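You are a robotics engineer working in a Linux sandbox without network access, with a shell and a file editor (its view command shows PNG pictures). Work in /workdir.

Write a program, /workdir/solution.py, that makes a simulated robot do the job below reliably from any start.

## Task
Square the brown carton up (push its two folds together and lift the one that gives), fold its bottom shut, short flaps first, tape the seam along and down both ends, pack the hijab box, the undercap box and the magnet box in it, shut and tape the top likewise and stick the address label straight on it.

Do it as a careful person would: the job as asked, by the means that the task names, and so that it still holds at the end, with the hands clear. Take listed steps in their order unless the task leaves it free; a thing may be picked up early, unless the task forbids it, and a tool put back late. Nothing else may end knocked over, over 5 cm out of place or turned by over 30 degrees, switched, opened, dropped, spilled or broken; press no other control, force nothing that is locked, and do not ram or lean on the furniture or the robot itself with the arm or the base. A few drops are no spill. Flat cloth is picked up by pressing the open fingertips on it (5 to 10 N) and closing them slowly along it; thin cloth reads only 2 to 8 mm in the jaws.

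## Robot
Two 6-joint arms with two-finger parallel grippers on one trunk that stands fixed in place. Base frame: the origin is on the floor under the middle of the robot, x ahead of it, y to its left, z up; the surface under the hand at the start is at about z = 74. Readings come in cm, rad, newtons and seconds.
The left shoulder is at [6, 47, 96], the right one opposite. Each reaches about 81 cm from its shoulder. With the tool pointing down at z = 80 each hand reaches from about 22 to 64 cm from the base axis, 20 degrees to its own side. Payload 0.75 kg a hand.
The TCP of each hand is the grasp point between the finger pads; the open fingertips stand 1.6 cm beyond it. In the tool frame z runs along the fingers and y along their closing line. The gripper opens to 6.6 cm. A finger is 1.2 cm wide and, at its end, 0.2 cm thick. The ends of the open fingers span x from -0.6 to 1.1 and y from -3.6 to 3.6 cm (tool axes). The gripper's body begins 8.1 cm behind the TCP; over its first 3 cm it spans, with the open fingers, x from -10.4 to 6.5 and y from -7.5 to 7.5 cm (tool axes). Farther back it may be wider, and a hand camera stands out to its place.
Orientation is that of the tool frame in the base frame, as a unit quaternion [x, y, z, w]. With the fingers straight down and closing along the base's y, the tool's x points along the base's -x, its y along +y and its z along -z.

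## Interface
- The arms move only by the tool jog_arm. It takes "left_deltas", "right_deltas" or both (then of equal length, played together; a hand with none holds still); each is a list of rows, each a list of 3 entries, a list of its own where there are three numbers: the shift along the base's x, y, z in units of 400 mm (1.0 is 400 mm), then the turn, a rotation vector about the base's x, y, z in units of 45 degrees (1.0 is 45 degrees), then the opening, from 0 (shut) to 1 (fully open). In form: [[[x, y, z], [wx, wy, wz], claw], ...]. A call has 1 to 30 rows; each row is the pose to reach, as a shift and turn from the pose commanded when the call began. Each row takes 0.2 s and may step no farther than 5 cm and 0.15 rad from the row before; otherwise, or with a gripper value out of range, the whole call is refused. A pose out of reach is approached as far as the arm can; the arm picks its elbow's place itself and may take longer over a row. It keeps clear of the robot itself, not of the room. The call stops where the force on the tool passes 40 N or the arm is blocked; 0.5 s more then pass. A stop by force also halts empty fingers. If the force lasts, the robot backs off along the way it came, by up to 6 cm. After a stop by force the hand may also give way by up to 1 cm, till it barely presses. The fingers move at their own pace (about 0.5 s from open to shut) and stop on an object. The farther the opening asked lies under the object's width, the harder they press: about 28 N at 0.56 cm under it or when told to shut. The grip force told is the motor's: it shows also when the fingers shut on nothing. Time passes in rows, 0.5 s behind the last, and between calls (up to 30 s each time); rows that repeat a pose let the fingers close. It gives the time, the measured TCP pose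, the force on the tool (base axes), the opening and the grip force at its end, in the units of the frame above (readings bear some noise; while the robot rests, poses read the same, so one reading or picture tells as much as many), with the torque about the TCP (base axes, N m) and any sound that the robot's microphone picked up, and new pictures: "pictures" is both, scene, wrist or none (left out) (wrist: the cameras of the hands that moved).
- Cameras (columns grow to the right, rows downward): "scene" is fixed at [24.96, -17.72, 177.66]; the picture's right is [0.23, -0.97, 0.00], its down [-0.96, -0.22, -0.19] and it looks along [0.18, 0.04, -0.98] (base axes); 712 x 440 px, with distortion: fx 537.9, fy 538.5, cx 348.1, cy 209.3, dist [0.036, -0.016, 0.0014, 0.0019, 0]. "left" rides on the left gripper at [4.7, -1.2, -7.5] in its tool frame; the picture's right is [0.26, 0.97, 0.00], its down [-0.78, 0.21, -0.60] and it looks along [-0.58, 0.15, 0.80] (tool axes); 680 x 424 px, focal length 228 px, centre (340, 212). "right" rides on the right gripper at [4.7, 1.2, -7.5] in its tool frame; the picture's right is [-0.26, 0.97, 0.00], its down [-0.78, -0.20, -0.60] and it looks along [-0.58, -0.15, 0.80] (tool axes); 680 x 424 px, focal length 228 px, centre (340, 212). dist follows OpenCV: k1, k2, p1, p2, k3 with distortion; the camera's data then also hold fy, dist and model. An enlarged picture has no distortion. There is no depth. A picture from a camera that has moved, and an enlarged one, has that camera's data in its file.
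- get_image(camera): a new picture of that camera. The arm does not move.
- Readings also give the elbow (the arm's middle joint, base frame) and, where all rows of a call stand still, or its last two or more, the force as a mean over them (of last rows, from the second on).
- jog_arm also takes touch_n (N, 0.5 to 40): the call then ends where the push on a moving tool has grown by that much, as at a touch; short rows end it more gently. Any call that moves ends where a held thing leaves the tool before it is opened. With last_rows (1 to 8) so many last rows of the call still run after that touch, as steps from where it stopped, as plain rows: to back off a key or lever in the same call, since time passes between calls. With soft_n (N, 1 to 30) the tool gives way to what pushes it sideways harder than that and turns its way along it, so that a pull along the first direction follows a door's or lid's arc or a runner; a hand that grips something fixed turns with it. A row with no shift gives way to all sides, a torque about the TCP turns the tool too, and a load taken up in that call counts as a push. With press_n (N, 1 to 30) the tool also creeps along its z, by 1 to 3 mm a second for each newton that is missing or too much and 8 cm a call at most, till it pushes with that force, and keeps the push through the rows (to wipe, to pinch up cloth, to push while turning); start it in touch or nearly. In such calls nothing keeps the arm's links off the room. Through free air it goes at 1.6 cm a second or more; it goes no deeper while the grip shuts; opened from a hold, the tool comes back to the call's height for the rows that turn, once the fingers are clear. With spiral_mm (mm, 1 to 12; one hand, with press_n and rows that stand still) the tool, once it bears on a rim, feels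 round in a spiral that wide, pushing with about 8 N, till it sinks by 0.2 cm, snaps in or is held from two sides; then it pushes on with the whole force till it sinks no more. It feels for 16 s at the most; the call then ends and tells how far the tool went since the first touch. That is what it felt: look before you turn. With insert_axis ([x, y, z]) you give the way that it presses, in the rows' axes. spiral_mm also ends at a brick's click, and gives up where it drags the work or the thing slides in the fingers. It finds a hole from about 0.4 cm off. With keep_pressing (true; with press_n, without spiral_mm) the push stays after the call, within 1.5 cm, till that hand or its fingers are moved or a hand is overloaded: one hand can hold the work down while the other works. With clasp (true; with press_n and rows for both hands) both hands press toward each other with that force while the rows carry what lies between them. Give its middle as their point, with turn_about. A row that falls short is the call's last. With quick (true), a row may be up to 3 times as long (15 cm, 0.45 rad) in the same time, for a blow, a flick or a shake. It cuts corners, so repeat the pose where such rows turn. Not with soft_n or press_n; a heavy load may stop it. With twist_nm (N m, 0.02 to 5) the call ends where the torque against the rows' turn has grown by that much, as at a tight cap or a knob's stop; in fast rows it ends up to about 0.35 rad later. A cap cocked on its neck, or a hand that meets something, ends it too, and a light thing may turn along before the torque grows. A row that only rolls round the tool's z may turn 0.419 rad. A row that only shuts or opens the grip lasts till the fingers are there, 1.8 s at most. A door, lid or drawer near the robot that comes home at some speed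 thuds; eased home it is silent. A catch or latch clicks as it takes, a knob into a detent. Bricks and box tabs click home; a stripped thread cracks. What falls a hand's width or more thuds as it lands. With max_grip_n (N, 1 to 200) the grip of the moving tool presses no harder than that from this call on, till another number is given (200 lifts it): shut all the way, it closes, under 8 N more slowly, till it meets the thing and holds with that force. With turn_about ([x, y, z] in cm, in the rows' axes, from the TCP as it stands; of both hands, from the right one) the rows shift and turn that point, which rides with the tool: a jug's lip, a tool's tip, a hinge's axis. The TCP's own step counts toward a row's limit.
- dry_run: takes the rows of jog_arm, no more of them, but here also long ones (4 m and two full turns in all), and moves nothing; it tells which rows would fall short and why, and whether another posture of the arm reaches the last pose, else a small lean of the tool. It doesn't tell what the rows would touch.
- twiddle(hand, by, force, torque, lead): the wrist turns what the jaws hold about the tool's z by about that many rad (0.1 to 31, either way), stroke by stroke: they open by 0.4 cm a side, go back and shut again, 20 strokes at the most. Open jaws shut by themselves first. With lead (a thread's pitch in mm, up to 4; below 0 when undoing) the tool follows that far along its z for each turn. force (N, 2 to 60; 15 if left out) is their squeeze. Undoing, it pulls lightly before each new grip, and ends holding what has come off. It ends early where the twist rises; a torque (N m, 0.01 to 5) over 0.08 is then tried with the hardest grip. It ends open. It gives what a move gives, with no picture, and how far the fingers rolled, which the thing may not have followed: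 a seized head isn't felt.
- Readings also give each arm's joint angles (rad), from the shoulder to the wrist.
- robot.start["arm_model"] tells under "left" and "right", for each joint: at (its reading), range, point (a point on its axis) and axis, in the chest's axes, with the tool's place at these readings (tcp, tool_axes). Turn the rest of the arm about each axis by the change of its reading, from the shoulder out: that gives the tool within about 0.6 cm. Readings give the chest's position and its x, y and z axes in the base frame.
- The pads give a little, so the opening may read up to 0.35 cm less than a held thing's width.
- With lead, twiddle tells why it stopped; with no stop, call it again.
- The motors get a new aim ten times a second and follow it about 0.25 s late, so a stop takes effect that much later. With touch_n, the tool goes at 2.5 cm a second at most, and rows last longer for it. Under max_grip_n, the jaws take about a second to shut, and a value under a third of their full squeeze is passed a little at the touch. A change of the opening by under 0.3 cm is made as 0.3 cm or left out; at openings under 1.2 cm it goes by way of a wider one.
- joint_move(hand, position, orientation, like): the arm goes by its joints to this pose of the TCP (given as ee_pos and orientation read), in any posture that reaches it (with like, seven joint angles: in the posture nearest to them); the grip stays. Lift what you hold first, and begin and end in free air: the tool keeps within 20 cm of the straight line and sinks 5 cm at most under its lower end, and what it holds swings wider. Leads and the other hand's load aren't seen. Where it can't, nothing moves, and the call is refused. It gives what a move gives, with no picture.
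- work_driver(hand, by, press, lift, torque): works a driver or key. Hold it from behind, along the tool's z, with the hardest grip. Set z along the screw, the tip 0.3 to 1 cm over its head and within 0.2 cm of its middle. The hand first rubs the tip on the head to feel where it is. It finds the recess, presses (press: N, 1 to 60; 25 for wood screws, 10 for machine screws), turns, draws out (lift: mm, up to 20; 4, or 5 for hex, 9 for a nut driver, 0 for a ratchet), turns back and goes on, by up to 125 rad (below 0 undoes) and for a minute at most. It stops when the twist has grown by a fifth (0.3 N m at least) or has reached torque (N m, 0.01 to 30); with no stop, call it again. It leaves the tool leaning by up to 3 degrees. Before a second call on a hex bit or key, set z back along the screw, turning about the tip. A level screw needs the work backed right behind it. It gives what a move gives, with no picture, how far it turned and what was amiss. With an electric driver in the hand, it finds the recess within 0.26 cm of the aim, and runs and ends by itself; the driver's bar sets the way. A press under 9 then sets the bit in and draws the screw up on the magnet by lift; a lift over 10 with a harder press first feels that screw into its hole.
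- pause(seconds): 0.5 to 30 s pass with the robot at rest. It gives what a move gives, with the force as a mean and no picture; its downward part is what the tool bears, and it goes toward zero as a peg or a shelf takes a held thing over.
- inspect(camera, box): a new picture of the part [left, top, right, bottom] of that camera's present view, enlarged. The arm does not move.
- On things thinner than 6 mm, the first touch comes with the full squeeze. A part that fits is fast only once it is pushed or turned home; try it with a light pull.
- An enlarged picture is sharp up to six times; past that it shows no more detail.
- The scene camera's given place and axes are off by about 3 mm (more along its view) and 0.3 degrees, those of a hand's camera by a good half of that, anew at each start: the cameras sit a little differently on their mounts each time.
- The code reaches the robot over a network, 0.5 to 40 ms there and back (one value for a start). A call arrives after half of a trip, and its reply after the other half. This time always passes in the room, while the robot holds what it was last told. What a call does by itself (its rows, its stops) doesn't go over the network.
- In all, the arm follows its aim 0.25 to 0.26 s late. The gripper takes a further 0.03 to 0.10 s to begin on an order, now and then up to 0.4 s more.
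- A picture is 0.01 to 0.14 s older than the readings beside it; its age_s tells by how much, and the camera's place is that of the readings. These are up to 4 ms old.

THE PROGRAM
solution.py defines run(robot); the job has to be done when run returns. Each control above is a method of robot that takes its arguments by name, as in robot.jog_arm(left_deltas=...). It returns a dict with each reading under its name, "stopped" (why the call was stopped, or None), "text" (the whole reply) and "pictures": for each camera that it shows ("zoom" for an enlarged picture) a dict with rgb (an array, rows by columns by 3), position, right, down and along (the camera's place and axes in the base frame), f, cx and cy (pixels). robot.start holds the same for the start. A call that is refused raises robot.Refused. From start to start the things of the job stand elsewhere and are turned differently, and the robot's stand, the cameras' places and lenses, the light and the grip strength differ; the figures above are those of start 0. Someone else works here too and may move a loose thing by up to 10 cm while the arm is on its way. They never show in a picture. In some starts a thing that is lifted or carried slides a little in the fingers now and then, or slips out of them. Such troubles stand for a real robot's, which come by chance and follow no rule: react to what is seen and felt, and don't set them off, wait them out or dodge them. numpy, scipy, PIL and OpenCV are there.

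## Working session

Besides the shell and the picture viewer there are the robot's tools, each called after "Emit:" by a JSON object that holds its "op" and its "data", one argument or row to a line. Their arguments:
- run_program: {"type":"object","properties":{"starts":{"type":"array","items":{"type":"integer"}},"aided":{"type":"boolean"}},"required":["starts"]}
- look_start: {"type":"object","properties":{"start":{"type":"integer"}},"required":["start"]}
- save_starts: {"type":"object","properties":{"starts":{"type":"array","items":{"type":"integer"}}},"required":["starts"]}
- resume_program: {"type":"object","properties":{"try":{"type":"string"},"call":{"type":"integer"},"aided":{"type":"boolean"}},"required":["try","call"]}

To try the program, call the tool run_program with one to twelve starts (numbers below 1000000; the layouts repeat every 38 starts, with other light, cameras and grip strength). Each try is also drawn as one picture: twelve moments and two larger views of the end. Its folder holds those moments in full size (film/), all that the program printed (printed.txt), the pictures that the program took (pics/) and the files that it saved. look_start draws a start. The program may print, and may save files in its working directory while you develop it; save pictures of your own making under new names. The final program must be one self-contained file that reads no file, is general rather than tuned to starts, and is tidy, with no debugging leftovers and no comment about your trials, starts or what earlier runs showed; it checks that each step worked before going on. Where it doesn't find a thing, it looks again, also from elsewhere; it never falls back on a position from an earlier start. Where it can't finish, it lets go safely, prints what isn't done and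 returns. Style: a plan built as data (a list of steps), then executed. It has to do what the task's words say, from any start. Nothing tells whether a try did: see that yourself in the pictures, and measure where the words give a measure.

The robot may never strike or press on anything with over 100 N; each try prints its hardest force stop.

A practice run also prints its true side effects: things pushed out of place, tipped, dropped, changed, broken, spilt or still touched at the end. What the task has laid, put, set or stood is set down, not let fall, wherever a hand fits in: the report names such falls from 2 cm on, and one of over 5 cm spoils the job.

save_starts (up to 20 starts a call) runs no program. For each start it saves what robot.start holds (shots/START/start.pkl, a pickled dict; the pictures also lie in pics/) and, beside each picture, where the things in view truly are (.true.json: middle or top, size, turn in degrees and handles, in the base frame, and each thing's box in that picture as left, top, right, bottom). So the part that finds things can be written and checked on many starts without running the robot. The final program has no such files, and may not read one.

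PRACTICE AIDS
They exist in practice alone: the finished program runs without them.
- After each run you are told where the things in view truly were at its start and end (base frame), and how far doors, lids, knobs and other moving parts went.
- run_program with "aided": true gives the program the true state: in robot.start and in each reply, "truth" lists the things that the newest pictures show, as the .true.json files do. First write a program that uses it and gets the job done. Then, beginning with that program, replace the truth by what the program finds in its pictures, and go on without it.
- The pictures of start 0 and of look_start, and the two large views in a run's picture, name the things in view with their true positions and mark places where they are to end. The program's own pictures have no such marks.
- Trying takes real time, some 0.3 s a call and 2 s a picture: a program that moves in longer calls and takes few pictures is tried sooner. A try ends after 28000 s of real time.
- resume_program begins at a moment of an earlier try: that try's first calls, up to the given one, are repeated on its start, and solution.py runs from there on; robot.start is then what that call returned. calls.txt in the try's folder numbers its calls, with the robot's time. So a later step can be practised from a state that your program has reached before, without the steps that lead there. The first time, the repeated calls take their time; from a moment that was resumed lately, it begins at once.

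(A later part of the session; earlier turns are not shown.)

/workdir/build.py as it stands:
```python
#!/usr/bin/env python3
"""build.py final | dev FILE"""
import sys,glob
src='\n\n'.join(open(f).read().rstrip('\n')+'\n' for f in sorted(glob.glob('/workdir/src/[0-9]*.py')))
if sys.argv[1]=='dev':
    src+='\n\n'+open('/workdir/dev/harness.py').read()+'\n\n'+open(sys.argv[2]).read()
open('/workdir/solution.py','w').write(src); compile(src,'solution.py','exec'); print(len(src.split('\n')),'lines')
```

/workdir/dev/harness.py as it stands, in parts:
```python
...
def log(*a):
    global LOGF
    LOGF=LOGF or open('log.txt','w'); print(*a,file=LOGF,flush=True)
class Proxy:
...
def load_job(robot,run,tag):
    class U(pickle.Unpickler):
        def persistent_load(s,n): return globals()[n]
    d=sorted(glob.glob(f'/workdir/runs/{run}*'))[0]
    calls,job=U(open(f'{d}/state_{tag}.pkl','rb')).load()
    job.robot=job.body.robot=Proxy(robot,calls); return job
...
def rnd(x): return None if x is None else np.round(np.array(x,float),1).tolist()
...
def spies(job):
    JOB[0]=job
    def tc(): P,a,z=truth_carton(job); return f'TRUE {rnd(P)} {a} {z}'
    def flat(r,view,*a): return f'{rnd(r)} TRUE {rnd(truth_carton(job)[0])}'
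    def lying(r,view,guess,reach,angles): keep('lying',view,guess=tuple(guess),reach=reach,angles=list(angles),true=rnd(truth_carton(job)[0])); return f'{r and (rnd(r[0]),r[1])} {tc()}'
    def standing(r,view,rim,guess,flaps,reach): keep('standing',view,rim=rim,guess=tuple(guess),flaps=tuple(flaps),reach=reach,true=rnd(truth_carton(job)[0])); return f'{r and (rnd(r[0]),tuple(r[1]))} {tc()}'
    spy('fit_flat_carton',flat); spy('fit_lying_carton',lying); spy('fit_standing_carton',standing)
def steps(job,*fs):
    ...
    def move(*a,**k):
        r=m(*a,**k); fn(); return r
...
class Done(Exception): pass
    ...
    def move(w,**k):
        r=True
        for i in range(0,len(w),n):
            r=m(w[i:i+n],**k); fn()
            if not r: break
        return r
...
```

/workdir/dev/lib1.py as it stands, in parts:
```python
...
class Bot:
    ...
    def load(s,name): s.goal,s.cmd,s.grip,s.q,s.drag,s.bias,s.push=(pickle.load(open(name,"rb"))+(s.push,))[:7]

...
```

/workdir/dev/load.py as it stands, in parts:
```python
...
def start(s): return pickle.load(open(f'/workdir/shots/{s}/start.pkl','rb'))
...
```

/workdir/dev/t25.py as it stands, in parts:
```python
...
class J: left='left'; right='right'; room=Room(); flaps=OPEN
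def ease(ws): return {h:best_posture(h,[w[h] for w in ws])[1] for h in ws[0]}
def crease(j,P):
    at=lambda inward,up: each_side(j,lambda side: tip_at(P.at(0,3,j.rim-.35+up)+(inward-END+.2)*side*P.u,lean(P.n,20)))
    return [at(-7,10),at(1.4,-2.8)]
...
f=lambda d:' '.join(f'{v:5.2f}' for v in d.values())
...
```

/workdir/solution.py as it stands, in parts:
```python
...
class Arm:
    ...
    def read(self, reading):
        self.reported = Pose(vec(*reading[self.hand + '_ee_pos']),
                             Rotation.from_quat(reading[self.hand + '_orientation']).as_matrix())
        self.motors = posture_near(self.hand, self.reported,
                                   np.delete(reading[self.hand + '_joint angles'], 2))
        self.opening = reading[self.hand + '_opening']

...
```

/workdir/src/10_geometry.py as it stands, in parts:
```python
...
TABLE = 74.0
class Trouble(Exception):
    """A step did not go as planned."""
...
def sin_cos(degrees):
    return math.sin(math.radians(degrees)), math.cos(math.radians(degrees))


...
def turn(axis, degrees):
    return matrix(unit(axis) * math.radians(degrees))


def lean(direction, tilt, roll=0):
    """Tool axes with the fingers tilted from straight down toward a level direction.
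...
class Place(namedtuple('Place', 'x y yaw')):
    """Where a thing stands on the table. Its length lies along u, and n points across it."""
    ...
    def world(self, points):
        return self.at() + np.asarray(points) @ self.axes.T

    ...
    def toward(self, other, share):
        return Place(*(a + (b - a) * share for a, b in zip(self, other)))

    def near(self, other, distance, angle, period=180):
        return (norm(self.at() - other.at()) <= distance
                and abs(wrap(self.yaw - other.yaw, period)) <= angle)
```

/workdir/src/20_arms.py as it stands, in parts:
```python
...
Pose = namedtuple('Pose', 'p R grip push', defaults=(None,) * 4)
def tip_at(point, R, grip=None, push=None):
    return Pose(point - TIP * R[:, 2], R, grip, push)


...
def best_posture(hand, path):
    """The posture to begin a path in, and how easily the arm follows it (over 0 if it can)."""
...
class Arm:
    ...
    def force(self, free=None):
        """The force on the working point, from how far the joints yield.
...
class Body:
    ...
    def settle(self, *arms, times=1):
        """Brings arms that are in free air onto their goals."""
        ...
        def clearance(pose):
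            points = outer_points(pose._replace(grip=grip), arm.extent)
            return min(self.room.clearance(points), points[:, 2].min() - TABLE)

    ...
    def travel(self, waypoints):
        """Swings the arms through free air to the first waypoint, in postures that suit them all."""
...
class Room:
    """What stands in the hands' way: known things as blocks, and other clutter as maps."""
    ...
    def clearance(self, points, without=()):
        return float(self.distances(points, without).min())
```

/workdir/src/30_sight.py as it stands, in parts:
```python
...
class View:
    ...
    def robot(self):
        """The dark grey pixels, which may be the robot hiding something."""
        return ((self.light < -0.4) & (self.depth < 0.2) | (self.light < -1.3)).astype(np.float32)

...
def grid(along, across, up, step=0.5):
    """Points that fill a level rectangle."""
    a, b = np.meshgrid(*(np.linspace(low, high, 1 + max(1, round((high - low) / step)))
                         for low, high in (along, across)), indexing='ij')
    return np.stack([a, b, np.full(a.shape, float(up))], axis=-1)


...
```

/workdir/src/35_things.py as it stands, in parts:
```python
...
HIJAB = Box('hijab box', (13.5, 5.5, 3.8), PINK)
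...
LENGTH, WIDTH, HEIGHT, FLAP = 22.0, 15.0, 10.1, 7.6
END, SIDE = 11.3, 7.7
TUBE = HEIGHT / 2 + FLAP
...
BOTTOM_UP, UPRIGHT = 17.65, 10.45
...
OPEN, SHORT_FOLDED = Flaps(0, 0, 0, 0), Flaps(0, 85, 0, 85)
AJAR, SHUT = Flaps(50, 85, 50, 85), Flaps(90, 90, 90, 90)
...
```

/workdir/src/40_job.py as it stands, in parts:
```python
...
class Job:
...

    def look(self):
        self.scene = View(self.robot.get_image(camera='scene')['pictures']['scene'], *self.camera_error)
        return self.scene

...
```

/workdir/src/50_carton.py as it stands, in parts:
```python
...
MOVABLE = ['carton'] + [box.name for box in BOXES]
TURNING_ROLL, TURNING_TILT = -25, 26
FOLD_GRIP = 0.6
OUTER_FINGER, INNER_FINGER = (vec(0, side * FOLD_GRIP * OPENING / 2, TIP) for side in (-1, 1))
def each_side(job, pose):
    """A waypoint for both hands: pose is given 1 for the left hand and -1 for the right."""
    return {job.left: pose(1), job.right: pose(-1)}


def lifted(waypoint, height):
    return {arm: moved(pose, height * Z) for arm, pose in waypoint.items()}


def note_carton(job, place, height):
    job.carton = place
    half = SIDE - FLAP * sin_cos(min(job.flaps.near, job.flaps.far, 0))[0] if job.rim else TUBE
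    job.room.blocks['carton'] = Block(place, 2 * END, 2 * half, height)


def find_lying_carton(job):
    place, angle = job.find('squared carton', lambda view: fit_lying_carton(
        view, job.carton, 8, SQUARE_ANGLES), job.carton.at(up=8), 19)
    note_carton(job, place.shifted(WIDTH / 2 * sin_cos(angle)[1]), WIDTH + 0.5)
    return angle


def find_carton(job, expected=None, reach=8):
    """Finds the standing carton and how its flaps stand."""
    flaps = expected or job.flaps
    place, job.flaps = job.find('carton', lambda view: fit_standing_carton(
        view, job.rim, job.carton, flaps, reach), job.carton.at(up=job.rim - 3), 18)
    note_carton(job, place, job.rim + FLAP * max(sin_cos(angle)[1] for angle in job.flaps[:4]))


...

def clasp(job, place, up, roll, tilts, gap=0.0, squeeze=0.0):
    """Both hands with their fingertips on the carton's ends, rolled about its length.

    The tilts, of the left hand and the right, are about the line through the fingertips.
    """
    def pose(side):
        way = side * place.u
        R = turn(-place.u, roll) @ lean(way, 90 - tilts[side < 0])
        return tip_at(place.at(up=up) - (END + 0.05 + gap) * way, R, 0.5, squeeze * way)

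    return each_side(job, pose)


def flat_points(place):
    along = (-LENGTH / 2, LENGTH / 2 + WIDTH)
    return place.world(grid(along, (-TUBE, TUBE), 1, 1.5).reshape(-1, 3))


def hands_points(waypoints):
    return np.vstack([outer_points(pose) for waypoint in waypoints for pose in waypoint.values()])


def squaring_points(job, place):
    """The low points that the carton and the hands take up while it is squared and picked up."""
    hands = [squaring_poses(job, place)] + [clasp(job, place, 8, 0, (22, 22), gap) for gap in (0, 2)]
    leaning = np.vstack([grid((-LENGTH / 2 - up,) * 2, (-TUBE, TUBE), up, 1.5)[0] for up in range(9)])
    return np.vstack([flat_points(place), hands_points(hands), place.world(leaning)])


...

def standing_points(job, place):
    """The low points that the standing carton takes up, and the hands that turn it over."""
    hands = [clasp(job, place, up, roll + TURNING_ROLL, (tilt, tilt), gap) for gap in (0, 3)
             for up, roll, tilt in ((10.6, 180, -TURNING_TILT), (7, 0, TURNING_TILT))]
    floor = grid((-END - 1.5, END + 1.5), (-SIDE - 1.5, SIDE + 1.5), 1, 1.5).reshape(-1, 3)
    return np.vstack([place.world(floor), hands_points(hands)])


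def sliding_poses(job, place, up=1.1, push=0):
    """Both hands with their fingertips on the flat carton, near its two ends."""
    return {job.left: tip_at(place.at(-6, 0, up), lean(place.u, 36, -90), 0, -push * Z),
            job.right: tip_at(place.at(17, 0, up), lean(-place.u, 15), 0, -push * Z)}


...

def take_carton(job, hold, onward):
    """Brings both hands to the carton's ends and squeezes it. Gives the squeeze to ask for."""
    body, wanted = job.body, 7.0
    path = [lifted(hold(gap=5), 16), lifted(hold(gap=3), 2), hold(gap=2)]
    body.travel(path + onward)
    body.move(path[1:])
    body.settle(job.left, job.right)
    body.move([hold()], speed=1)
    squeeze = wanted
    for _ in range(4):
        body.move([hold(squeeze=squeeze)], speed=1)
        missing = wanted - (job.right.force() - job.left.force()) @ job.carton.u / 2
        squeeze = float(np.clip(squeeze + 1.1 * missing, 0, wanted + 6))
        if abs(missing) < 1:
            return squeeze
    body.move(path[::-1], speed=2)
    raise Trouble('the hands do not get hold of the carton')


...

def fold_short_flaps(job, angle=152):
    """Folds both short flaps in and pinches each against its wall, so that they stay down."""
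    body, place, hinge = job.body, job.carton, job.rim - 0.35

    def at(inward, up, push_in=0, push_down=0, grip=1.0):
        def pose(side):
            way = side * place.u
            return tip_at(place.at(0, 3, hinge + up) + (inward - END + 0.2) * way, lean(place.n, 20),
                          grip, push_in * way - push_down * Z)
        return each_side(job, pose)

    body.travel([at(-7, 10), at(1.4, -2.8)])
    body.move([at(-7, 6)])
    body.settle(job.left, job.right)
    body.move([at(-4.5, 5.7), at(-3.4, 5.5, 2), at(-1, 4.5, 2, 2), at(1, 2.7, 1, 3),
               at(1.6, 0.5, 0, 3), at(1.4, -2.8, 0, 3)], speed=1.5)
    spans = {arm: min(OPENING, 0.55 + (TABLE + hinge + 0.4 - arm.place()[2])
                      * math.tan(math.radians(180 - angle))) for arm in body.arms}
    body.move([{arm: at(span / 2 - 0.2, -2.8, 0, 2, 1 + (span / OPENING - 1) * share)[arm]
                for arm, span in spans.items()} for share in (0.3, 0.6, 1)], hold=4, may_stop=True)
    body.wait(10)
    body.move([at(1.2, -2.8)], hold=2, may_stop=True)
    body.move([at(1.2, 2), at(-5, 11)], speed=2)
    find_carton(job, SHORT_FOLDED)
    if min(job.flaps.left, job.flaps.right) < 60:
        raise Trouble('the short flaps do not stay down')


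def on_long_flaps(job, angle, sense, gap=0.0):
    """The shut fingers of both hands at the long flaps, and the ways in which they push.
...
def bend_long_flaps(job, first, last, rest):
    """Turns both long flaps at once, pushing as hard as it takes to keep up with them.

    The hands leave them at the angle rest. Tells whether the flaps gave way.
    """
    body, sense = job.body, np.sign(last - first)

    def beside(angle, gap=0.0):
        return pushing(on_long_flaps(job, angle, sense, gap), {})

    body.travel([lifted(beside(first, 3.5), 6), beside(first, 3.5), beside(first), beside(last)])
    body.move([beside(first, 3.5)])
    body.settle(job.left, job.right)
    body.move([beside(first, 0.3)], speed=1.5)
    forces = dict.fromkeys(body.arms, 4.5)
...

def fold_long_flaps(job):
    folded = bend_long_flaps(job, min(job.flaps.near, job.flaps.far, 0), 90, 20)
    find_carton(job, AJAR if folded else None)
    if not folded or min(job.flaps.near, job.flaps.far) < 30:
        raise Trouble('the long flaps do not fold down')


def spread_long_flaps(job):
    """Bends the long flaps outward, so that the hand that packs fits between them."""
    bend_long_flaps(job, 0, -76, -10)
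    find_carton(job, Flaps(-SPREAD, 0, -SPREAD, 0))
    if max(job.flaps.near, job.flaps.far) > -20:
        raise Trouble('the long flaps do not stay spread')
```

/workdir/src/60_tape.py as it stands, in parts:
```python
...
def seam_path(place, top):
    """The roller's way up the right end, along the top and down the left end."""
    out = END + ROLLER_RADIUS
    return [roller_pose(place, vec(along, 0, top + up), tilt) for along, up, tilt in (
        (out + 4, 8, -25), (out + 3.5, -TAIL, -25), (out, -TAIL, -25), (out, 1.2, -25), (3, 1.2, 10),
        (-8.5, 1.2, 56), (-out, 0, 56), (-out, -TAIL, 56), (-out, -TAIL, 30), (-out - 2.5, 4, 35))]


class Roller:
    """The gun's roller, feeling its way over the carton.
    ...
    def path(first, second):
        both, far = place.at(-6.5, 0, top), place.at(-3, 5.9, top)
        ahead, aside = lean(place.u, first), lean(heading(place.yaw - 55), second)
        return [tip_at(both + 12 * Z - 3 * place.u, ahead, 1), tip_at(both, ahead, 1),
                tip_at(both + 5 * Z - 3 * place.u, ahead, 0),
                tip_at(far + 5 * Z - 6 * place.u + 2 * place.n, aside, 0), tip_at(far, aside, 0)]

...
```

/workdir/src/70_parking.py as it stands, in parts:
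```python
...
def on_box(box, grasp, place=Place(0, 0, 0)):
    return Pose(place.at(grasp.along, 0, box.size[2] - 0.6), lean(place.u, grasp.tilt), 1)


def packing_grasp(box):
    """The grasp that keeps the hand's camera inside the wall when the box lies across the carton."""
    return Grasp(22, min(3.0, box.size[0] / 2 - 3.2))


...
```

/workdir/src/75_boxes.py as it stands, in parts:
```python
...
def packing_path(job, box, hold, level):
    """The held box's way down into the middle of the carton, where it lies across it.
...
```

Emit:
{"op": "resume_program", "data": {
  "try": "080_start22",
  "call": 95,
  "aided": true
}}

```text
start 22: the program crashed; ended at 215 s after 76 calls; force stops 1, the hardest at 40 N; side effects: swap carton back is still touched; picture: runs/087_start22/film.png
truly, at the start (base frame, cm): brown carton middle [38.6, -7.2, 74.2], turned -85.0 degrees; hijab box middle [48.9, 30.0, 75.9], turned -92.0 degrees; brown carton inside top [34.2, -7.5, 81.8], turned -85.0 degrees; undercap box middle [47.6, 11.6, 75.7], turned 17.0 degrees; magnet box middle [34.1, 22.8, 75.3], turned -104.0 degrees; address label middle [60.0, 24.3, 81.5], turned -60.0 degrees; rung bracket middle [38.3, 40.5, 76.1], turned -90.0 degrees; brown carton left bottom flap middle [29.9, -4.4, 74.8], turned to 0.0 degrees (shut 90.0, open 0.0); brown carton front bottom flap middle [29.8, -7.9, 74.2], turned to 0.0 degrees (shut 90.0, open 0.0); rung bracket middle [44.1, 40.5, 76.1], turned -86.0 degrees; brown carton left wall middle [38.4, -3.7, 74.8], turned to 2.0 degrees (shut 90.0, open 0.0); rung bracket middle [32.5, 40.5, 76.1], turned -94.0 degrees; rung bracket middle [49.9, 40.5, 76.1], turned -94.0 degrees; brown carton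 back bottom flap middle [31.0, -22.8, 75.1], turned to 0.0 degrees (shut 90.0, open 0.0); brown carton back wall middle [39.9, -22.1, 75.1], turned to 178.0 degrees (shut 90.0, open 0.0); rung middle [46.5, 45.7, 75.9], turned 0.0 degrees
truly, at the end (base frame, cm): brown carton middle [40.6, -9.2, 74.6], turned -90.0 degrees; hijab box middle [49.7, 34.2, 75.9], turned -163.0 degrees; brown carton inside top [36.1, -9.5, 82.2], turned -90.0 degrees; undercap box middle [33.8, 34.2, 75.7], turned 47.0 degrees; magnet box middle [34.1, 22.8, 75.3], turned -104.0 degrees; address label middle [60.0, 24.3, 81.5], turned -60.0 degrees; brown carton back wall middle [40.7, -24.2, 74.9], turned to 178.0 degrees (shut 90.0, open 0.0); brown carton back top flap middle [49.5, -24.1, 74.9], turned to 0.0 degrees (shut 90.0, open 0.0); rung bracket middle [32.5, 40.5, 76.1], turned -94.0 degrees; brown carton back bottom flap middle [31.8, -24.2, 74.9], turned to 0.0 degrees (shut 90.0, open 0.0); brown carton front top flap middle [49.4, -9.1, 74.6], turned to 0.1 degrees (shut 90.0, open 0.0); rung bracket middle [38.3, 40.5, 76.1], turned -90.0 degrees; brown carton left wall middle [40.5, -5.7, 75.3], turned to 2.0 degrees (shut 90.0, open 0.0); brown carton front bottom flap middle [31.7, -9.2, 74.6], turned to 0.1 degrees (shut 90.0, open 0.0); brown carton left top flap middle [49.0, -5.6, 75.3], turned to 0.0 degrees (shut 90.0, open 0.0); rung bracket middle [44.1, 40.5, 76.1], turned -86.0 degrees
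truly, parts that move: brown carton left bottom flap turns from 90 (shut) to 0 (open) degrees: 0 at the start, 0 to 0 on the way, 0 at the end; brown carton front bottom flap turns from 90 (shut) to 0 (open) degrees: 0 at the start, 0 to 0.1 on the way, 0.1 at the end; brown carton left wall turns from 90 (shut) to 0 (open) degrees: 2 at the start, 2 to 2 on the way, 2 at the end; brown carton back bottom flap turns from 90 (shut) to 0 (open) degrees: 0 at the start, 0 to 0 on the way, 0 at the end; brown carton back wall turns from 90 (shut) to 0 (open) degrees: 178 at the start, 178 to 178 on the way, 178 at the end; brown carton right bottom flap turns from 90 (shut) to 0 (open) degrees: -0 at the start, -0 to -0 on the way, 0 at the end; brown carton left top flap turns from 90 (shut) to 0 (open) degrees: 0 at the start, 0 to 0 on the way, 0 at the end; brown carton front top flap turns from 90 (shut) to 0 (open) degrees: 0 at the start, 0 to 0.1 on the way, 0.1 at the end
Traceback (most recent call last):
  File "solution.py", line 2303, in run
    body.go(arm,pose,pose._replace(push=-6*Z),speed=1); o=[]; p=P(); h=arm.place()
    ~~~~~~~^^^^^^^^^^^^^^^^^^^^^^^^^^^^^^^^^^^^^^^^^^^
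  File "solution.py", line 421, in go
    return self.move([{arm: pose} for pose in poses], **options)
           ~~~~~~~~~^^^^^^^^^^^^^^^^^^^^^^^^^^^^^^^^^^^^^^^^^^^^
  File "solution.py", line 417, in move
    raise Trouble(f'the arm stopped ({why})')
<run_path>.Trouble: the arm stopped (stopped in row 7 (right hand): the force on the tool passed its limit at 40 N (the readings are from after the stop); the commanded pose is now the measured one)
```

```bash
cd /workdir; ./lg "" 300
```

```text
/workdir/runs/087_start22
5 0 ([-1.6, 0.6], [-1.5, 0.6], [2.5, -0.0, 8.9]) ([1.4, -0.6], [1.3, -0.5], [-2.2, 1.0, -4.3]) ([-0.0, 2.4], [-0.1, 2.3], [-1.4, -0.9, -6.1]) ([0.8, -1.8], [0.9, -1.8], [0.7, 0.5, 5.4])
14 0 ([-2.1, 0.5], [-2.1, 0.5], [3.1, -0.7, 9.6]) ([1.8, -0.7], [1.7, -0.8], [-3.1, 1.3, -7.8]) ([0.0, 2.6], [0.0, 2.6], [-0.7, -1.8, -2.3]) ([0.6, -1.9], [0.7, -1.9], [0.3, 0.8, -1.0])
28 0 ([-2.1, 0.7], [-2.1, 0.7], [3.1, -0.0, 4.6]) ([1.7, -0.8], [1.7, -0.8], [-3.9, 1.7, -5.6]) ([0.0, 2.5], [-0.1, 2.5], [-0.6, -1.9, 0.5]) ([0.8, -1.9], [0.8, -1.9], [0.1, 1.2, -0.7])
28 90 ([-1.8, 1.0], [-1.9, 0.9], [4.9, -0.6, 10.3]) ([1.1, -1.0], [1.1, -1.0], [-5.2, 1.8, -6.4]) ([-0.2, 1.9], [-0.1, 1.8], [-2.9, -1.8, 0.7]) ([1.1, -1.2], [1.2, -1.1], [0.3, 0.8, 2.7])
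45 90 ([-2.3, 0.1], [-2.3, 0.0], [2.2, 0.3, 3.3]) ([2.0, -0.6], [2.0, -0.6], [-2.2, 0.2, -2.7]) ([-0.0, 2.6], [-0.1, 2.6], [-1.8, -0.1, 0.7]) ([0.7, -1.9], [0.8, -1.9], [1.6, -0.1, 1.2])
   !! call 171 stopped in row 7 (right hand): the force on the tool passed its limit at 40 N (the readings are from after the stop); the commanded pose is now the measured one 
```

```bash
cd /workdir; grep -l "flip(b" runs/*/solution.py | while read f; do echo $f; sed -n '/^def run/,$p' $f | grep -n "flip(\|u2=\|to=" | head -3; done 2>/dev/null | head -40; python - <<'E'
exec(open('/workdir/dev/load.py').read())
s=start(22); m=s['arm_model']['left']
print(m)
E
```

```text
runs/062_start22/solution.py
7:    flip(b,c,u,V(39,-10,74)); r=look(b); show(r); print(standing(r))
runs/063_start22/solution.py
7:    flip(b,c,u,V(39,-10,74)); r=look(b); show(r); print(standing(r))
{'at': [0.45797, 0.10769, 0.0, 1.68389, 0.00227, 1.3631, 0.45623], 'range': [[-3.05433, 3.05433], [-1.81514, 1.22173], [0.0, 0.0], [0.03491, 3.10669], [-3.05433, 3.05433], [-1.8326, 2.19911], [-3.05433, 3.05433]], 'point': [[6.0, 47.0, -4.81], [6.0, 47.0, 0.0], [6.0, 47.0, 0.0], [14.2, 42.96, 29.19], [31.71, 34.33, 24.81], [40.46, 30.02, 22.62], [40.33, 30.06, 12.14]], 'axis': [[0.0, 0.0, -1.0], [0.4421, 0.897, 0.0], [0.0, 0.0, 0.0], [0.4421, 0.897, 0.0], [-0.8752, 0.4314, 0.2189], [0.4416, 0.8972, -0.0022], [0.0127, -0.0038, 0.9999]], 'slides': [False, False, False, False, False, False, False], 'tcp': [40.21, 30.09, 2.65], 'tool_axes': [[-0.9999, 0.0004, 0.0119], [0.0004, 1.0, 0.0038], [-0.0119, 0.0038, -0.9999]]}
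```

View /workdir/runs/082_start22/pics/175_scene.png

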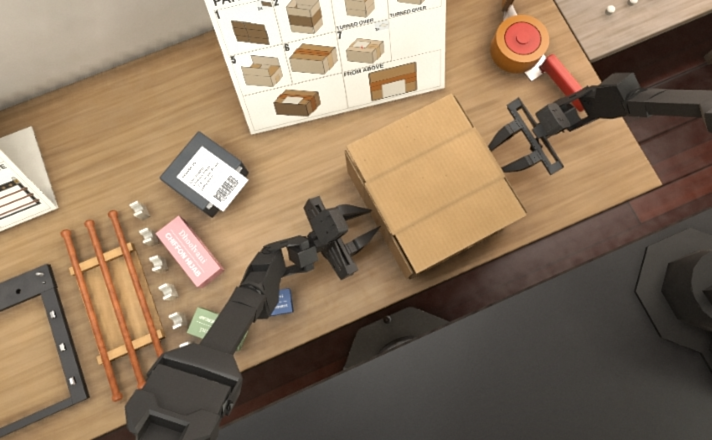

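```bash
cd /workdir; cat > dev/t42.py <<'E'
import sys; sys.path.insert(0,'/workdir/dev')
from t25 import *
room=Room()
def flip(j,P,off,t=12):
    def hold(up,roll,**o):
        tt=t*sin_cos(roll)[1]; return clasp(j,P,up,roll+off,(tt,tt),**o)
    return [hold(27,180,gap=4),hold(11,180,gap=1.5)]+[hold(18.5,r) for r in range(180,-1,-15)]+[hold(6.85,0,gap=1.5),hold(24,0,gap=4)]
for x,y in((38,-4),(40,-4),(42,-4),(38,-8),(40,-8)):
  for yaw in (-54,-58,-62,-66,-70,-75):
    P=Place(x,y,yaw); j=J(); j.carton=P; o=f'{x} {y} {yaw}'
    for j.rim in(BOTTOM_UP,UPRIGHT):
        o+='|cr '+f(ease(crease(j,P)))+' lg '+f(ease([on_long_flaps(j,-36*(j.rim<12),1,3.5)]+[on_long_flaps(j,a,1) for a in(0,45,90)]))+f" gun {best_posture('right',seam_path(P,j.rim+.2))[1]:5.2f}"
    for off in(0,-25):
        w=flip(j,P,off); o+='|fl '+f(ease(w))+f' {room.clearance(hands_points(w)):4.1f}'
    b=HIJAB; h=on_box(b,packing_grasp(b)); h=Pose(h.p-TABLE*Z,h.R); path=packing_path(j,b,h,.35)
    print(o,'lam',round(math.degrees(math.asin(abs(path[-1].R[2,1])))))
E
python dev/t42.py
```

```text
38 -4 -54|cr  0.44  0.37 lg  0.46  0.30 gun  0.21|cr  0.43  0.49 lg  0.35 -0.02 gun  0.20|fl -0.14 -0.01 -3.4|fl  0.34  0.04 -4.4 lam 9
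38 -4 -58|cr  0.48  0.48 lg  0.45  0.29 gun  0.04|cr  0.44  0.48 lg  0.36 -0.00 gun  0.12|fl -0.38  0.06 -3.0|fl  0.30  0.10 -3.9 lam 9
38 -4 -62|cr  0.51  0.59 lg  0.28  0.29 gun -0.17|cr  0.45  0.47 lg  0.29  0.04 gun -0.09|fl -0.21  0.13 -2.0|fl  0.26  0.09 -3.6 lam 9
38 -4 -66|cr  0.54  0.66 lg  0.11  0.30 gun -0.38|cr  0.46  0.47 lg  0.14  0.09 gun -0.30|fl -0.14  0.18 -1.5|fl  0.05  0.02 -1.9 lam 8
38 -4 -70|cr  0.56  0.66 lg -0.05  0.32 gun -0.58|cr  0.47  0.48 lg -0.05  0.12 gun -0.51|fl -0.11  0.23  0.8|fl -0.13 -0.04  0.3 lam 7
38 -4 -75|cr  0.57  0.68 lg -0.26  0.36 gun -0.82|cr  0.47  0.49 lg -0.28  0.17 gun -0.76|fl -0.06  0.28  3.1|fl -0.55 -0.13  2.1 lam 6
40 -4 -54|cr  0.35  0.22 lg  0.45  0.33 gun  0.19|cr  0.40  0.50 lg  0.36  0.00 gun  0.20|fl -0.15 -0.09 -2.8|fl  0.33 -0.03 -3.7 lam 12
40 -4 -58|cr  0.39  0.34 lg  0.29  0.31 gun  0.04|cr  0.41  0.51 lg  0.30 -0.00 gun  0.11|fl -0.31  0.00 -2.0|fl  0.29  0.05 -3.6 lam 12
40 -4 -62|cr  0.42  0.45 lg  0.12  0.30 gun -0.18|cr  0.42  0.50 lg  0.16  0.03 gun -0.10|fl -0.14  0.07 -1.8|fl  0.17  0.11 -2.1 lam 11
40 -4 -66|cr  0.44  0.55 lg -0.05  0.31 gun -0.39|cr  0.43  0.50 lg -0.03  0.08 gun -0.32|fl -0.11  0.13  0.5|fl -0.02  0.08  0.1 lam 10
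40 -4 -70|cr  0.46  0.65 lg -0.22  0.32 gun -0.60|cr  0.44  0.50 lg -0.22  0.13 gun -0.53|fl -0.08  0.19  2.8|fl -0.56  0.01  2.3 lam 10
40 -4 -75|cr  0.48  0.69 lg -0.43  0.36 gun -0.85|cr  0.44  0.51 lg -0.45  0.16 gun -0.78|fl -0.02  0.25  5.1|fl -0.52 -0.07  4.0 lam 9
42 -4 -54|cr  0.26  0.07 lg  0.29  0.35 gun  0.18|cr  0.36  0.36 lg  0.31  0.03 gun  0.19|fl -0.16 -0.27 -2.0|fl  0.32 -0.18 -3.6 lam 15
42 -4 -58|cr  0.29  0.19 lg  0.12  0.33 gun  0.02|cr  0.38  0.48 lg  0.17  0.01 gun  0.10|fl -0.25 -0.07 -1.9|fl  0.28 -0.01 -2.2 lam 15
42 -4 -62|cr  0.32  0.30 lg -0.05  0.32 gun -0.20|cr  0.39  0.50 lg -0.02  0.02 gun -0.12|fl -0.12  0.01  0.2|fl  0.10  0.06 -0.1 lam 14
42 -4 -66|cr  0.34  0.41 lg -0.21  0.32 gun -0.41|cr  0.39  0.51 lg -0.20  0.07 gun -0.34|fl -0.09  0.08  2.5|fl -0.09  0.12  2.1 lam 13
42 -4 -70|cr  0.36  0.51 lg -0.38  0.34 gun -0.62|cr  0.40  0.53 lg -0.39  0.13 gun -0.55|fl -0.04  0.14  4.8|fl -0.54  0.07  3.4 lam 12
42 -4 -75|cr  0.37  0.63 lg -0.59  0.36 gun -0.87|cr  0.40  0.54 lg -0.62  0.18 gun -0.81|fl  0.02  0.21  7.1|fl -0.48 -0.01  5.7 lam 12
38 -8 -54|cr  0.09  0.55 lg  0.38  0.28 gun  0.21|cr  0.21  0.42 lg  0.35 -0.02 gun  0.32|fl -0.10  0.02 -3.4|fl  0.39  0.07 -4.4 lam 17
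38 -8 -58|cr  0.13  0.61 lg  0.22  0.25 gun  0.22|cr  0.25  0.41 lg  0.28 -0.04 gun  0.26|fl -0.15  0.09 -3.0|fl  0.34  0.11 -3.9 lam 18
38 -8 -62|cr  0.17  0.60 lg  0.06  0.25 gun  0.22|cr  0.29  0.41 lg  0.11 -0.01 gun  0.19|fl -0.29  0.15 -2.0|fl  0.30  0.05 -3.6 lam 18
38 -8 -66|cr  0.20  0.60 lg -0.11  0.25 gun  0.02|cr  0.32  0.41 lg -0.08  0.02 gun  0.09|fl -0.12  0.20 -1.5|fl  0.15 -0.01 -1.9 lam 17
38 -8 -70|cr  0.22  0.60 lg -0.28  0.26 gun -0.19|cr  0.34  0.41 lg -0.27  0.05 gun -0.11|fl -0.08  0.24  0.8|fl -0.04 -0.08  0.3 lam 16
38 -8 -75|cr  0.24  0.61 lg -0.49  0.30 gun -0.43|cr  0.36  0.42 lg -0.50  0.04 gun -0.36|fl -0.03  0.29  3.1|fl -0.52 -0.15  2.1 lam 16
40 -8 -54|cr  0.01  0.40 lg  0.23  0.30 gun  0.19|cr  0.13  0.46 lg  0.29  0.01 gun  0.32|fl -0.11 -0.05 -2.8|fl  0.38  0.01 -3.7 lam 20
40 -8 -58|cr  0.05  0.51 lg  0.07  0.28 gun  0.21|cr  0.17  0.44 lg  0.13 -0.03 gun  0.25|fl -0.17  0.03 -2.0|fl  0.33  0.07 -3.6 lam 21
40 -8 -62|cr  0.08  0.62 lg -0.10  0.26 gun  0.21|cr  0.20  0.44 lg -0.06 -0.02 gun  0.18|fl -0.22  0.10 -1.8|fl  0.28  0.11 -2.1 lam 20
40 -8 -66|cr  0.11  0.62 lg -0.27  0.26 gun  0.00|cr  0.23  0.43 lg -0.24  0.03 gun  0.08|fl -0.10  0.15  0.5|fl  0.08  0.04  0.1 lam 20
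40 -8 -70|cr  0.13  0.62 lg -0.44  0.27 gun -0.20|cr  0.25  0.43 lg -0.43  0.06 gun -0.13|fl -0.06  0.20  2.8|fl -0.11 -0.02  2.3 lam 19
40 -8 -75|cr  0.15  0.63 lg -0.65  0.30 gun -0.45|cr  0.27  0.44 lg -0.66  0.10 gun -0.38|fl  0.01  0.26  5.1|fl -0.49 -0.10  4.0 lam 18
```

```bash
cd /workdir; cat > dev/t42.py <<'E'
import sys; sys.path.insert(0,'/workdir/dev')
from t25 import *
room=Room()
def flip(j,P,off,t=11):
    def hold(up,roll,**o):
        tt=t*sin_cos(roll)[1]; return clasp(j,P,up,roll+off,(tt,tt),**o)
    return [hold(27,180,gap=4),hold(11,180,gap=2)]+[hold(18.5,r) for r in range(180,-1,-15)]+[hold(6.85,0,gap=2),hold(24,0,gap=4)]
j=J()
for x,y in((40,-6),(40,-9),(42,-6),(42,-9),(42,-12),(44,-9)):
  for yaw in (-68,-72,-76,-82):
    P=Place(x,y,yaw); o=f'{x} {y} {yaw}'
    for off in(10,0,-8,-16):
        w=flip(j,P,off); p=hands_points(w); o+=f'|{off} '+f(ease(w))+f' {room.clearance(p):4.1f} z{p[:,2].min()-74:4.1f}'
    print(o)
E
python dev/t42.py
```

```text
40 -6 -68|10  0.09  0.14  1.7 z 1.7|0 -0.10  0.16  1.5 z 2.1|-8 -0.25  0.17  1.3 z 1.8|-16 -0.40  0.18  1.3 z 1.6
40 -6 -72|10  0.14  0.19  4.0 z 1.7|0 -0.05  0.21  3.8 z 2.1|-8 -0.21  0.22  3.5 z 1.8|-16 -0.37  0.14  3.1 z 1.6
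40 -6 -76|10  0.19  0.24  5.6 z 1.7|0 -0.00  0.25  5.4 z 2.1|-8 -0.16  0.24  5.0 z 1.8|-16 -0.32  0.08  4.7 z 1.6
40 -6 -82|10  0.29  0.30  8.1 z 1.7|0  0.09  0.29  7.9 z 2.1|-8 -0.07  0.14  7.5 z 1.8|-16 -0.23 -0.03  7.1 z 1.6
40 -9 -68|10  0.06  0.15  1.7 z 1.7|0 -0.08  0.17  1.5 z 2.1|-8 -0.24  0.18  1.3 z 1.8|-16 -0.39  0.18  1.3 z 1.6
40 -9 -72|10  0.16  0.20  4.0 z 1.7|0 -0.04  0.22  3.8 z 2.1|-8 -0.19  0.23  3.5 z 1.8|-16 -0.35  0.12  3.1 z 1.6
40 -9 -76|10  0.22  0.25  5.6 z 1.7|0  0.02  0.26  5.4 z 2.1|-8 -0.14  0.22  5.0 z 1.8|-16 -0.30  0.06  4.7 z 1.6
40 -9 -82|10  0.32  0.31  8.1 z 1.7|0  0.12  0.28  7.9 z 2.1|-8 -0.04  0.12  7.5 z 1.8|-16 -0.21 -0.04  7.1 z 1.6
42 -6 -68|10  0.13  0.09  3.7 z 1.7|0 -0.07  0.11  3.5 z 2.1|-8 -0.22  0.13  3.3 z 1.8|-16 -0.38  0.14  3.3 z 1.6
42 -6 -72|10  0.18  0.15  6.0 z 1.7|0 -0.02  0.17  5.8 z 2.1|-8 -0.18  0.18  5.5 z 1.8|-16 -0.33  0.19  5.1 z 1.6
42 -6 -76|10  0.24  0.20  7.6 z 1.7|0  0.04  0.22  7.4 z 2.1|-8 -0.12  0.23  7.0 z 1.8|-16 -0.28  0.14  6.7 z 1.6
42 -6 -82|10  0.34  0.27 10.1 z 1.7|0  0.14  0.28  9.9 z 2.1|-8 -0.02  0.19  9.5 z 1.8|-16 -0.18  0.03  9.1 z 1.6
42 -9 -68|10  0.12  0.11  3.7 z 1.7|0 -0.06  0.12  3.5 z 2.1|-8 -0.21  0.14  3.3 z 1.8|-16 -0.37  0.15  3.3 z 1.6
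42 -9 -72|10  0.20  0.16  6.0 z 1.7|0 -0.00  0.18  5.8 z 2.1|-8 -0.16  0.19  5.5 z 1.8|-16 -0.32  0.18  5.1 z 1.6
42 -9 -76|10  0.26  0.21  7.6 z 1.7|0  0.06  0.23  7.4 z 2.1|-8 -0.10  0.24  7.0 z 1.8|-16 -0.26  0.12  6.7 z 1.6
42 -9 -82|10  0.32  0.28 10.1 z 1.7|0  0.17  0.29  9.9 z 2.1|-8  0.00  0.18  9.5 z 1.8|-16 -0.16  0.02  9.1 z 1.6
42 -12 -68|10  0.07  0.11  3.7 z 1.7|0 -0.05  0.13  3.5 z 2.1|-8 -0.21  0.14  3.3 z 1.8|-16 -0.37  0.15  3.3 z 1.6
42 -12 -72|10  0.21  0.17  6.0 z 1.7|0  0.01  0.18  5.8 z 2.1|-8 -0.15  0.19  5.5 z 1.8|-16 -0.31  0.17  5.1 z 1.6
42 -12 -76|10  0.28  0.22  7.6 z 1.7|0  0.08  0.23  7.4 z 2.1|-8 -0.08  0.24  7.0 z 1.8|-16 -0.25  0.10  6.7 z 1.6
42 -12 -82|10  0.30  0.28 10.1 z 1.7|0  0.20  0.29  9.9 z 2.1|-8  0.03  0.17  9.5 z 1.8|-16 -0.14  0.01  9.1 z 1.6
44 -9 -68|10  0.17  0.05  5.7 z 1.7|0 -0.02  0.07  5.5 z 2.1|-8 -0.18  0.09  5.3 z 1.8|-16 -0.34  0.10  5.1 z 1.6
44 -9 -72|10  0.24  0.11  8.0 z 1.7|0  0.04  0.13  7.8 z 2.1|-8 -0.12  0.15  7.5 z 1.8|-16 -0.29  0.16  7.1 z 1.6
44 -9 -76|10  0.31  0.17  9.6 z 1.7|0  0.11  0.19  9.4 z 2.1|-8 -0.06  0.20  9.0 z 1.8|-16 -0.22  0.18  8.7 z 1.6
44 -9 -82|10  0.30  0.24 12.1 z 1.7|0  0.22  0.26 11.9 z 2.1|-8  0.05  0.24 11.5 z 1.8|-16 -0.11  0.08 11.1 z 1.6
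```

```bash
cd /workdir; python - <<'E'
p='src/50_carton.py'; s=open(p).read()
s=s.replace("TURNING_ROLL, TURNING_TILT = -25, 26\n","")
old=s[s.index("def clasp("):s.index("def flat_points")]
new='''# Where both hands hold the carton's ends: how high and how far across, how far they are rolled
# about its length, and how far each is tilted about the line through its fingertips.
# The fingertips bear the carton's weight only at tilts up to about 15 degrees.
Hold = namedtuple('Hold', 'up across roll tilts')
LYING_HOLD, STOOD_UP_HOLD = Hold(10.2, -2, 0, (10, 10)), Hold(TUBE + 2, 2.5, 90, (8, -8))
FLIP_HOLD, FLIPPED_HOLD = Hold(11, 0, 188, (-11, -11)), Hold(6.85, 0, 8, (11, 11))
SHIFTING_HOLD = {BOTTOM_UP: Hold(14.5, 0, 0, (10, 10)), UPRIGHT: Hold(7.5, 0, -25, (26, 26))}


def clasp(job, place, hold, gap=0.0, squeeze=0.0):
    """Both hands with their fingertips on the carton's ends."""
    def pose(side):
        way = side * place.u
        R = turn(-place.u, hold.roll) @ lean(way, 90 - hold.tilts[side < 0])
        return tip_at(place.at(0, hold.across, hold.up) - (END + 0.05 + gap) * way, R, 0.6, squeeze * way)

    return each_side(job, pose)


'''
s=s.replace(old,new)
s=s.replace("[clasp(job, place, 8, 0, (22, 22), gap) for gap in (0, 2)]","[clasp(job, place, LYING_HOLD, gap) for gap in (0, 2)]")
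old=s[s.index("def standing_points("):s.index("def sliding_poses")]
new='''def flipping_place(job):
    return Place(max(42.0, job.room.edge + 8), -10, -73)


def standing_points(job, place):
    """The low points that the standing carton takes up, and the hands that turn it over."""
    flipping = flipping_place(job)
    holds = ((flipping, FLIP_HOLD), (flipping, FLIPPED_HOLD), (place, SHIFTING_HOLD[UPRIGHT]))
    floor = grid((-END - 1.5, END + 1.5), (-SIDE - 1.5, SIDE + 1.5), 1, 1.5).reshape(-1, 3)
    return np.vstack([place.world(floor), flipping.world(floor),
                      hands_points(clasp(job, *hold, gap) for hold in holds for gap in (0, 2))])


'''
s=s.replace(old,new)
old=s[s.index("def take_carton("):s.index("def fold_short_flaps")]
new='''def carry_carton(job, stages, force):
    """Squeezes the carton between both hands and carries it through places, each with its hold."""
    body, (start, first), (goal, last) = job.body, stages[0], stages[-1]
    approach = [lifted(clasp(job, start, first, 4), 16), clasp(job, start, first, 2)]
    body.travel(approach + [clasp(job, *stage) for stage in stages])
    body.move(approach[1:])
    body.settle(job.left, job.right)
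    body.move([clasp(job, start, first)], speed=1)
    squeeze = force
    for _ in range(4):
        body.move([clasp(job, start, first, squeeze=squeeze)], speed=1)
        missing = force - (job.right.force() - job.left.force()) @ start.u / 2
        squeeze = float(np.clip(squeeze + 1.1 * missing, 0, force + 6))
        if abs(missing) < 1:
            break
    else:
        body.move(approach[::-1], speed=2)
        raise Trouble('the hands do not get hold of the carton')
    body.move([clasp(job, *stage, squeeze=squeeze) for stage in stages[:-1]], speed=2)
    body.move([clasp(job, goal, last, squeeze=squeeze), clasp(job, goal, last), clasp(job, goal, last, 2)],
              speed=1)
    body.move([lifted(clasp(job, goal, last, 4), 16)], speed=3)


def raised(hold, height):
    return hold._replace(up=hold.up + height)


def stand_bottom_up(job):
    """Lifts the squared carton by its ends and stands it on its open top flaps."""
    find_lying_carton(job)
    start, goal = job.carton, job.standing
    over, high = goal._replace(yaw=start.yaw), raised(STOOD_UP_HOLD, 5.5)
    stages = [(start, LYING_HOLD), (start, LYING_HOLD._replace(up=high.up))]
    stages += [(over, Hold(high.up, 2.5 * roll / 45 - 2.5, roll, (10 - roll / 9,) * 2))
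               for roll in range(0, 91, 10)]
    stages += [(over.toward(goal, share), high._replace(tilts=(8 * share, -8 * share)))
               for share in np.linspace(0.1, 1, 10)]
    carry_carton(job, stages + [(goal, raised(STOOD_UP_HOLD, up)) for up in (2, -0.2)], 5)
    job.rim, job.flaps = BOTTOM_UP, OPEN
    note_carton(job, goal, 2 * TUBE)
    find_carton(job)


def shift_carton(job, goal, distance=2.0, angle=3.5):
    """Brings the standing carton to a place, unless it is near enough."""
    hold, lift = SHIFTING_HOLD[job.rim], 1.5 * (job.rim == BOTTOM_UP)
    for _ in range(4):
        find_carton(job)
        start = job.carton
        if start.near(goal, distance, angle):
            return
        stages = [(start.toward(goal, share), raised(hold, lift)) for share in np.linspace(0, 1, 7)]
        carry_carton(job, [(start, hold)] + stages + [(goal, hold)], 5 if lift else 7)
        note_carton(job, goal, job.room.blocks['carton'].height)
    raise Trouble('the carton does not come to its place')


def turn_over(job):
    """Lifts the carton by its ends and turns it from its top flaps onto its taped bottom."""
    goal = flipping_place(job)
    shift_carton(job, goal)
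    start = job.carton
    stages = [(start.toward(goal, share), Hold(18.5, 0, 188 - 180 * share, (-11 * sin_cos(180 * share)[1],) * 2))
              for share in np.linspace(0, 1, 19)]
    carry_carton(job, [(start, FLIP_HOLD)] + stages + [(goal, raised(FLIPPED_HOLD, up)) for up in (2, -0.4)], 7)
    job.rim, job.flaps = UPRIGHT, OPEN
    note_carton(job, goal, UPRIGHT + FLAP)
    find_carton(job)


'''
s=s.replace(old,new)
s=s.replace("""    body, place, hinge = job.body, job.carton, job.rim - 0.35
""","""    shift_carton(job, job.standing, 3, 6)
    body, place, hinge = job.body, job.carton, job.rim - 0.35
""")
s=s.replace("""    body, sense = job.body, np.sign(last - first)
""","""    body, sense = job.body, np.sign(last - first)
""")
s=s.replace("""def fold_long_flaps(job):
""","""def fold_long_flaps(job):
    shift_carton(job, job.standing, 3, 5)
""")
s=s.replace('''fits between them."""
''','''fits between them."""
    shift_carton(job, job.standing)
''')
open(p,'w').write(s)
p='src/40_job.py'; s=open(p).read()
s=s.replace('''    def look(self):
''','''    def look(self):
''')
open(p,'w').write(s)
E
cat > dev/r5.py <<'E'
def run(robot):
    job=load_job(robot,'081','136'); spies(job)
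    steps(job,stand_bottom_up,fold_short_flaps,fold_long_flaps)
E
python build.py dev dev/r5.py
```

```text
2317 lines
```

Emit:
{"op": "resume_program", "data": {
  "try": "081_start22",
  "call": 136,
  "aided": true
}}

```text
start 22: the program ran to its end; ended at 374 s after 44 calls; force stops 0; side effects: none; picture: runs/088_start22/film.png
truly, at the start (base frame, cm): brown carton middle [38.6, -7.2, 74.2], turned -85.0 degrees; hijab box middle [48.9, 30.0, 75.9], turned -92.0 degrees; brown carton inside top [34.2, -7.5, 81.8], turned -85.0 degrees; undercap box middle [47.6, 11.6, 75.7], turned 17.0 degrees; magnet box middle [34.1, 22.8, 75.3], turned -104.0 degrees; address label middle [60.0, 24.3, 81.5], turned -60.0 degrees; rung bracket middle [38.3, 40.5, 76.1], turned -90.0 degrees; brown carton left bottom flap middle [29.9, -4.4, 74.8], turned to 0.0 degrees (shut 90.0, open 0.0); brown carton front bottom flap middle [29.8, -7.9, 74.2], turned to 0.0 degrees (shut 90.0, open 0.0); rung bracket middle [44.1, 40.5, 76.1], turned -86.0 degrees; brown carton left wall middle [38.4, -3.7, 74.8], turned to 2.0 degrees (shut 90.0, open 0.0); rung bracket middle [32.5, 40.5, 76.1], turned -94.0 degrees; rung bracket middle [49.9, 40.5, 76.1], turned -94.0 degrees; brown carton back bottom flap middle [31.0, -22.8, 75.1], turned to 0.0 degrees (shut 90.0, open 0.0); brown carton back wall middle [39.9, -22.1, 75.1], turned to 178.0 degrees (shut 90.0, open 0.0); rung middle [46.5, 45.7, 75.9], turned 0.0 degrees
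truly, at the end (base frame, cm): brown carton middle [31.3, -8.3, 86.6], turned -54.0 degrees; hijab box middle [49.7, 34.2, 75.9], turned -163.0 degrees; brown carton inside top [37.5, -3.8, 91.1], turned -54.0 degrees; undercap box middle [33.8, 34.2, 75.7], turned 47.0 degrees; magnet box middle [34.1, 22.8, 75.3], turned -104.0 degrees; address label middle [60.0, 24.3, 81.5], turned -60.0 degrees; rung bracket middle [32.5, 40.5, 76.1], turned -94.0 degrees; rung bracket middle [38.3, 40.5, 76.1], turned -90.0 degrees; brown carton front bottom flap middle [33.8, -6.5, 94.0], turned to 53.1 degrees (shut 90.0, open 0.0); brown carton right bottom flap middle [41.8, -9.8, 91.2], turned to 91.5 degrees (shut 90.0, open 0.0); rung bracket middle [44.1, 40.5, 76.1], turned -86.0 degrees; brown carton right wall middle [44.0, -12.9, 86.6], turned to 90.0 degrees (shut 90.0, open 0.0); rung middle [46.5, 45.7, 75.9], turned 0.0 degrees; brown carton left wall middle [31.0, 5.3, 86.6], turned to 90.0 degrees (shut 90.0, open 0.0); rung bracket middle [49.9, 40.5, 76.1], turned -94.0 degrees; rung middle [46.5, 50.5, 75.9], turned 0.0 degrees
truly, parts that move: brown carton left bottom flap turns from 90 (shut) to 0 (open) degrees: 0 at the start, 0 to 147.7 on the way, 89.4 at the end; brown carton front bottom flap turns from 90 (shut) to 0 (open) degrees: 0 at the start, -1.5 to 90.4 on the way, 53.1 at the end; brown carton left wall turns from 90 (shut) to 0 (open) degrees: 2 at the start, 2 to 92.9 on the way, 90 at the end; brown carton back bottom flap turns from 90 (shut) to 0 (open) degrees: 0 at the start, -1.5 to 90.4 on the way, 53 at the end; brown carton back wall turns from 90 (shut) to 0 (open) degrees: 178 at the start, 87.1 to 178 on the way, 90 at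 the end; brown carton right bottom flap turns from 90 (shut) to 0 (open) degrees: 0 at the start, 0 to 151.1 on the way, 91.5 at the end; brown carton right wall turns from 90 (shut) to 0 (open) degrees: 92.6 at the start, 83.3 to 92.9 on the way, 90 at the end; brown carton right top flap turns from 90 (shut) to 0 (open) degrees: 0 at the start, 0 to 0 on the way, 0 at the end
```

```bash
cd /workdir; ./lg "" 300
```

```text
/workdir/runs/088_start22
>> stand_bottom_up call 136 t=243
   fit_lying_carton ([41.5, -13.1, -86.7], 93) TRUE [41.2, -13.1, -86.0] {'rbf': 0, 'bbf': 0, 'rw': 93, 'bw': 87, 'rtf': 0, 'btf': 0} (74.2, 0) 3.9s
   fit_standing_carton ([37.9, -3.8, -55.2], (0, 0, 0, 0, 8)) TRUE [37.3, -3.3, -54.0] {'rbf': 0, 'fbf': 1, 'lbf': 0, 'rw': 83, 'lw': 83} (86.6, 90) 12.9s
>> fold_short_flaps call 152 t=281
   fit_standing_carton ([38.0, -3.8, -54.2], (0, 0, 0, 0, 8)) TRUE [37.3, -3.3, -54.0] {'rbf': 0, 'fbf': 1, 'lbf': 0, 'rw': 83, 'lw': 83} (86.6, 90) 16.9s
   fit_standing_carton ([37.8, -3.9, -54.6], (0, 90, 12, 84, 0)) TRUE [37.5, -4.1, -55.0] {'fbf': -1, 'rbf': 92, 'rw': 90, 'lw': 90} (86.6, 90) 3.9s
>> fold_long_flaps call 163 t=338
   fit_standing_carton ([37.7, -3.9, -54.7], (0, 90, 12, 84, 0)) TRUE [37.5, -4.1, -55.0] {'fbf': -1, 'rbf': 92, 'rw': 90, 'lw': 90} (86.6, 90) 3.9s
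   fit_standing_carton ([37.6, -3.7, -54.3], (50, 90, 50, 0, 0)) TRUE [37.4, -3.9, -54.0] {'fbf': 53, 'rbf': 92, 'rw': 90, 'lw': 90} (86.6, 90) 2.7s
```

```bash
cd /workdir; cat > dev/r5.py <<'E'
def run(robot):
    job=load_job(robot,'088','180'); spies(job); job.flaps=AJAR
    p=Roller.press
    def press(s,point,tilt,normal,**k):
        p(s,point,tilt,normal,**k); log('   press',job.robot.calls,rnd(point),tilt,'at',rnd(s.at()),'err',rnd(s.error),'F',rnd(s.force()))
    Roller.press=press
    steps(job,take_gun,run_tape,put_gun_back,find_gun,lambda job: find_carton(job,SHUT))
E
python build.py dev dev/r5.py; grep saved runs/088*/log.txt
```

```text
2321 lines
== saved 152 call 152 t=281
== saved 163 call 163 t=338
== saved 180 call 180 t=374
```

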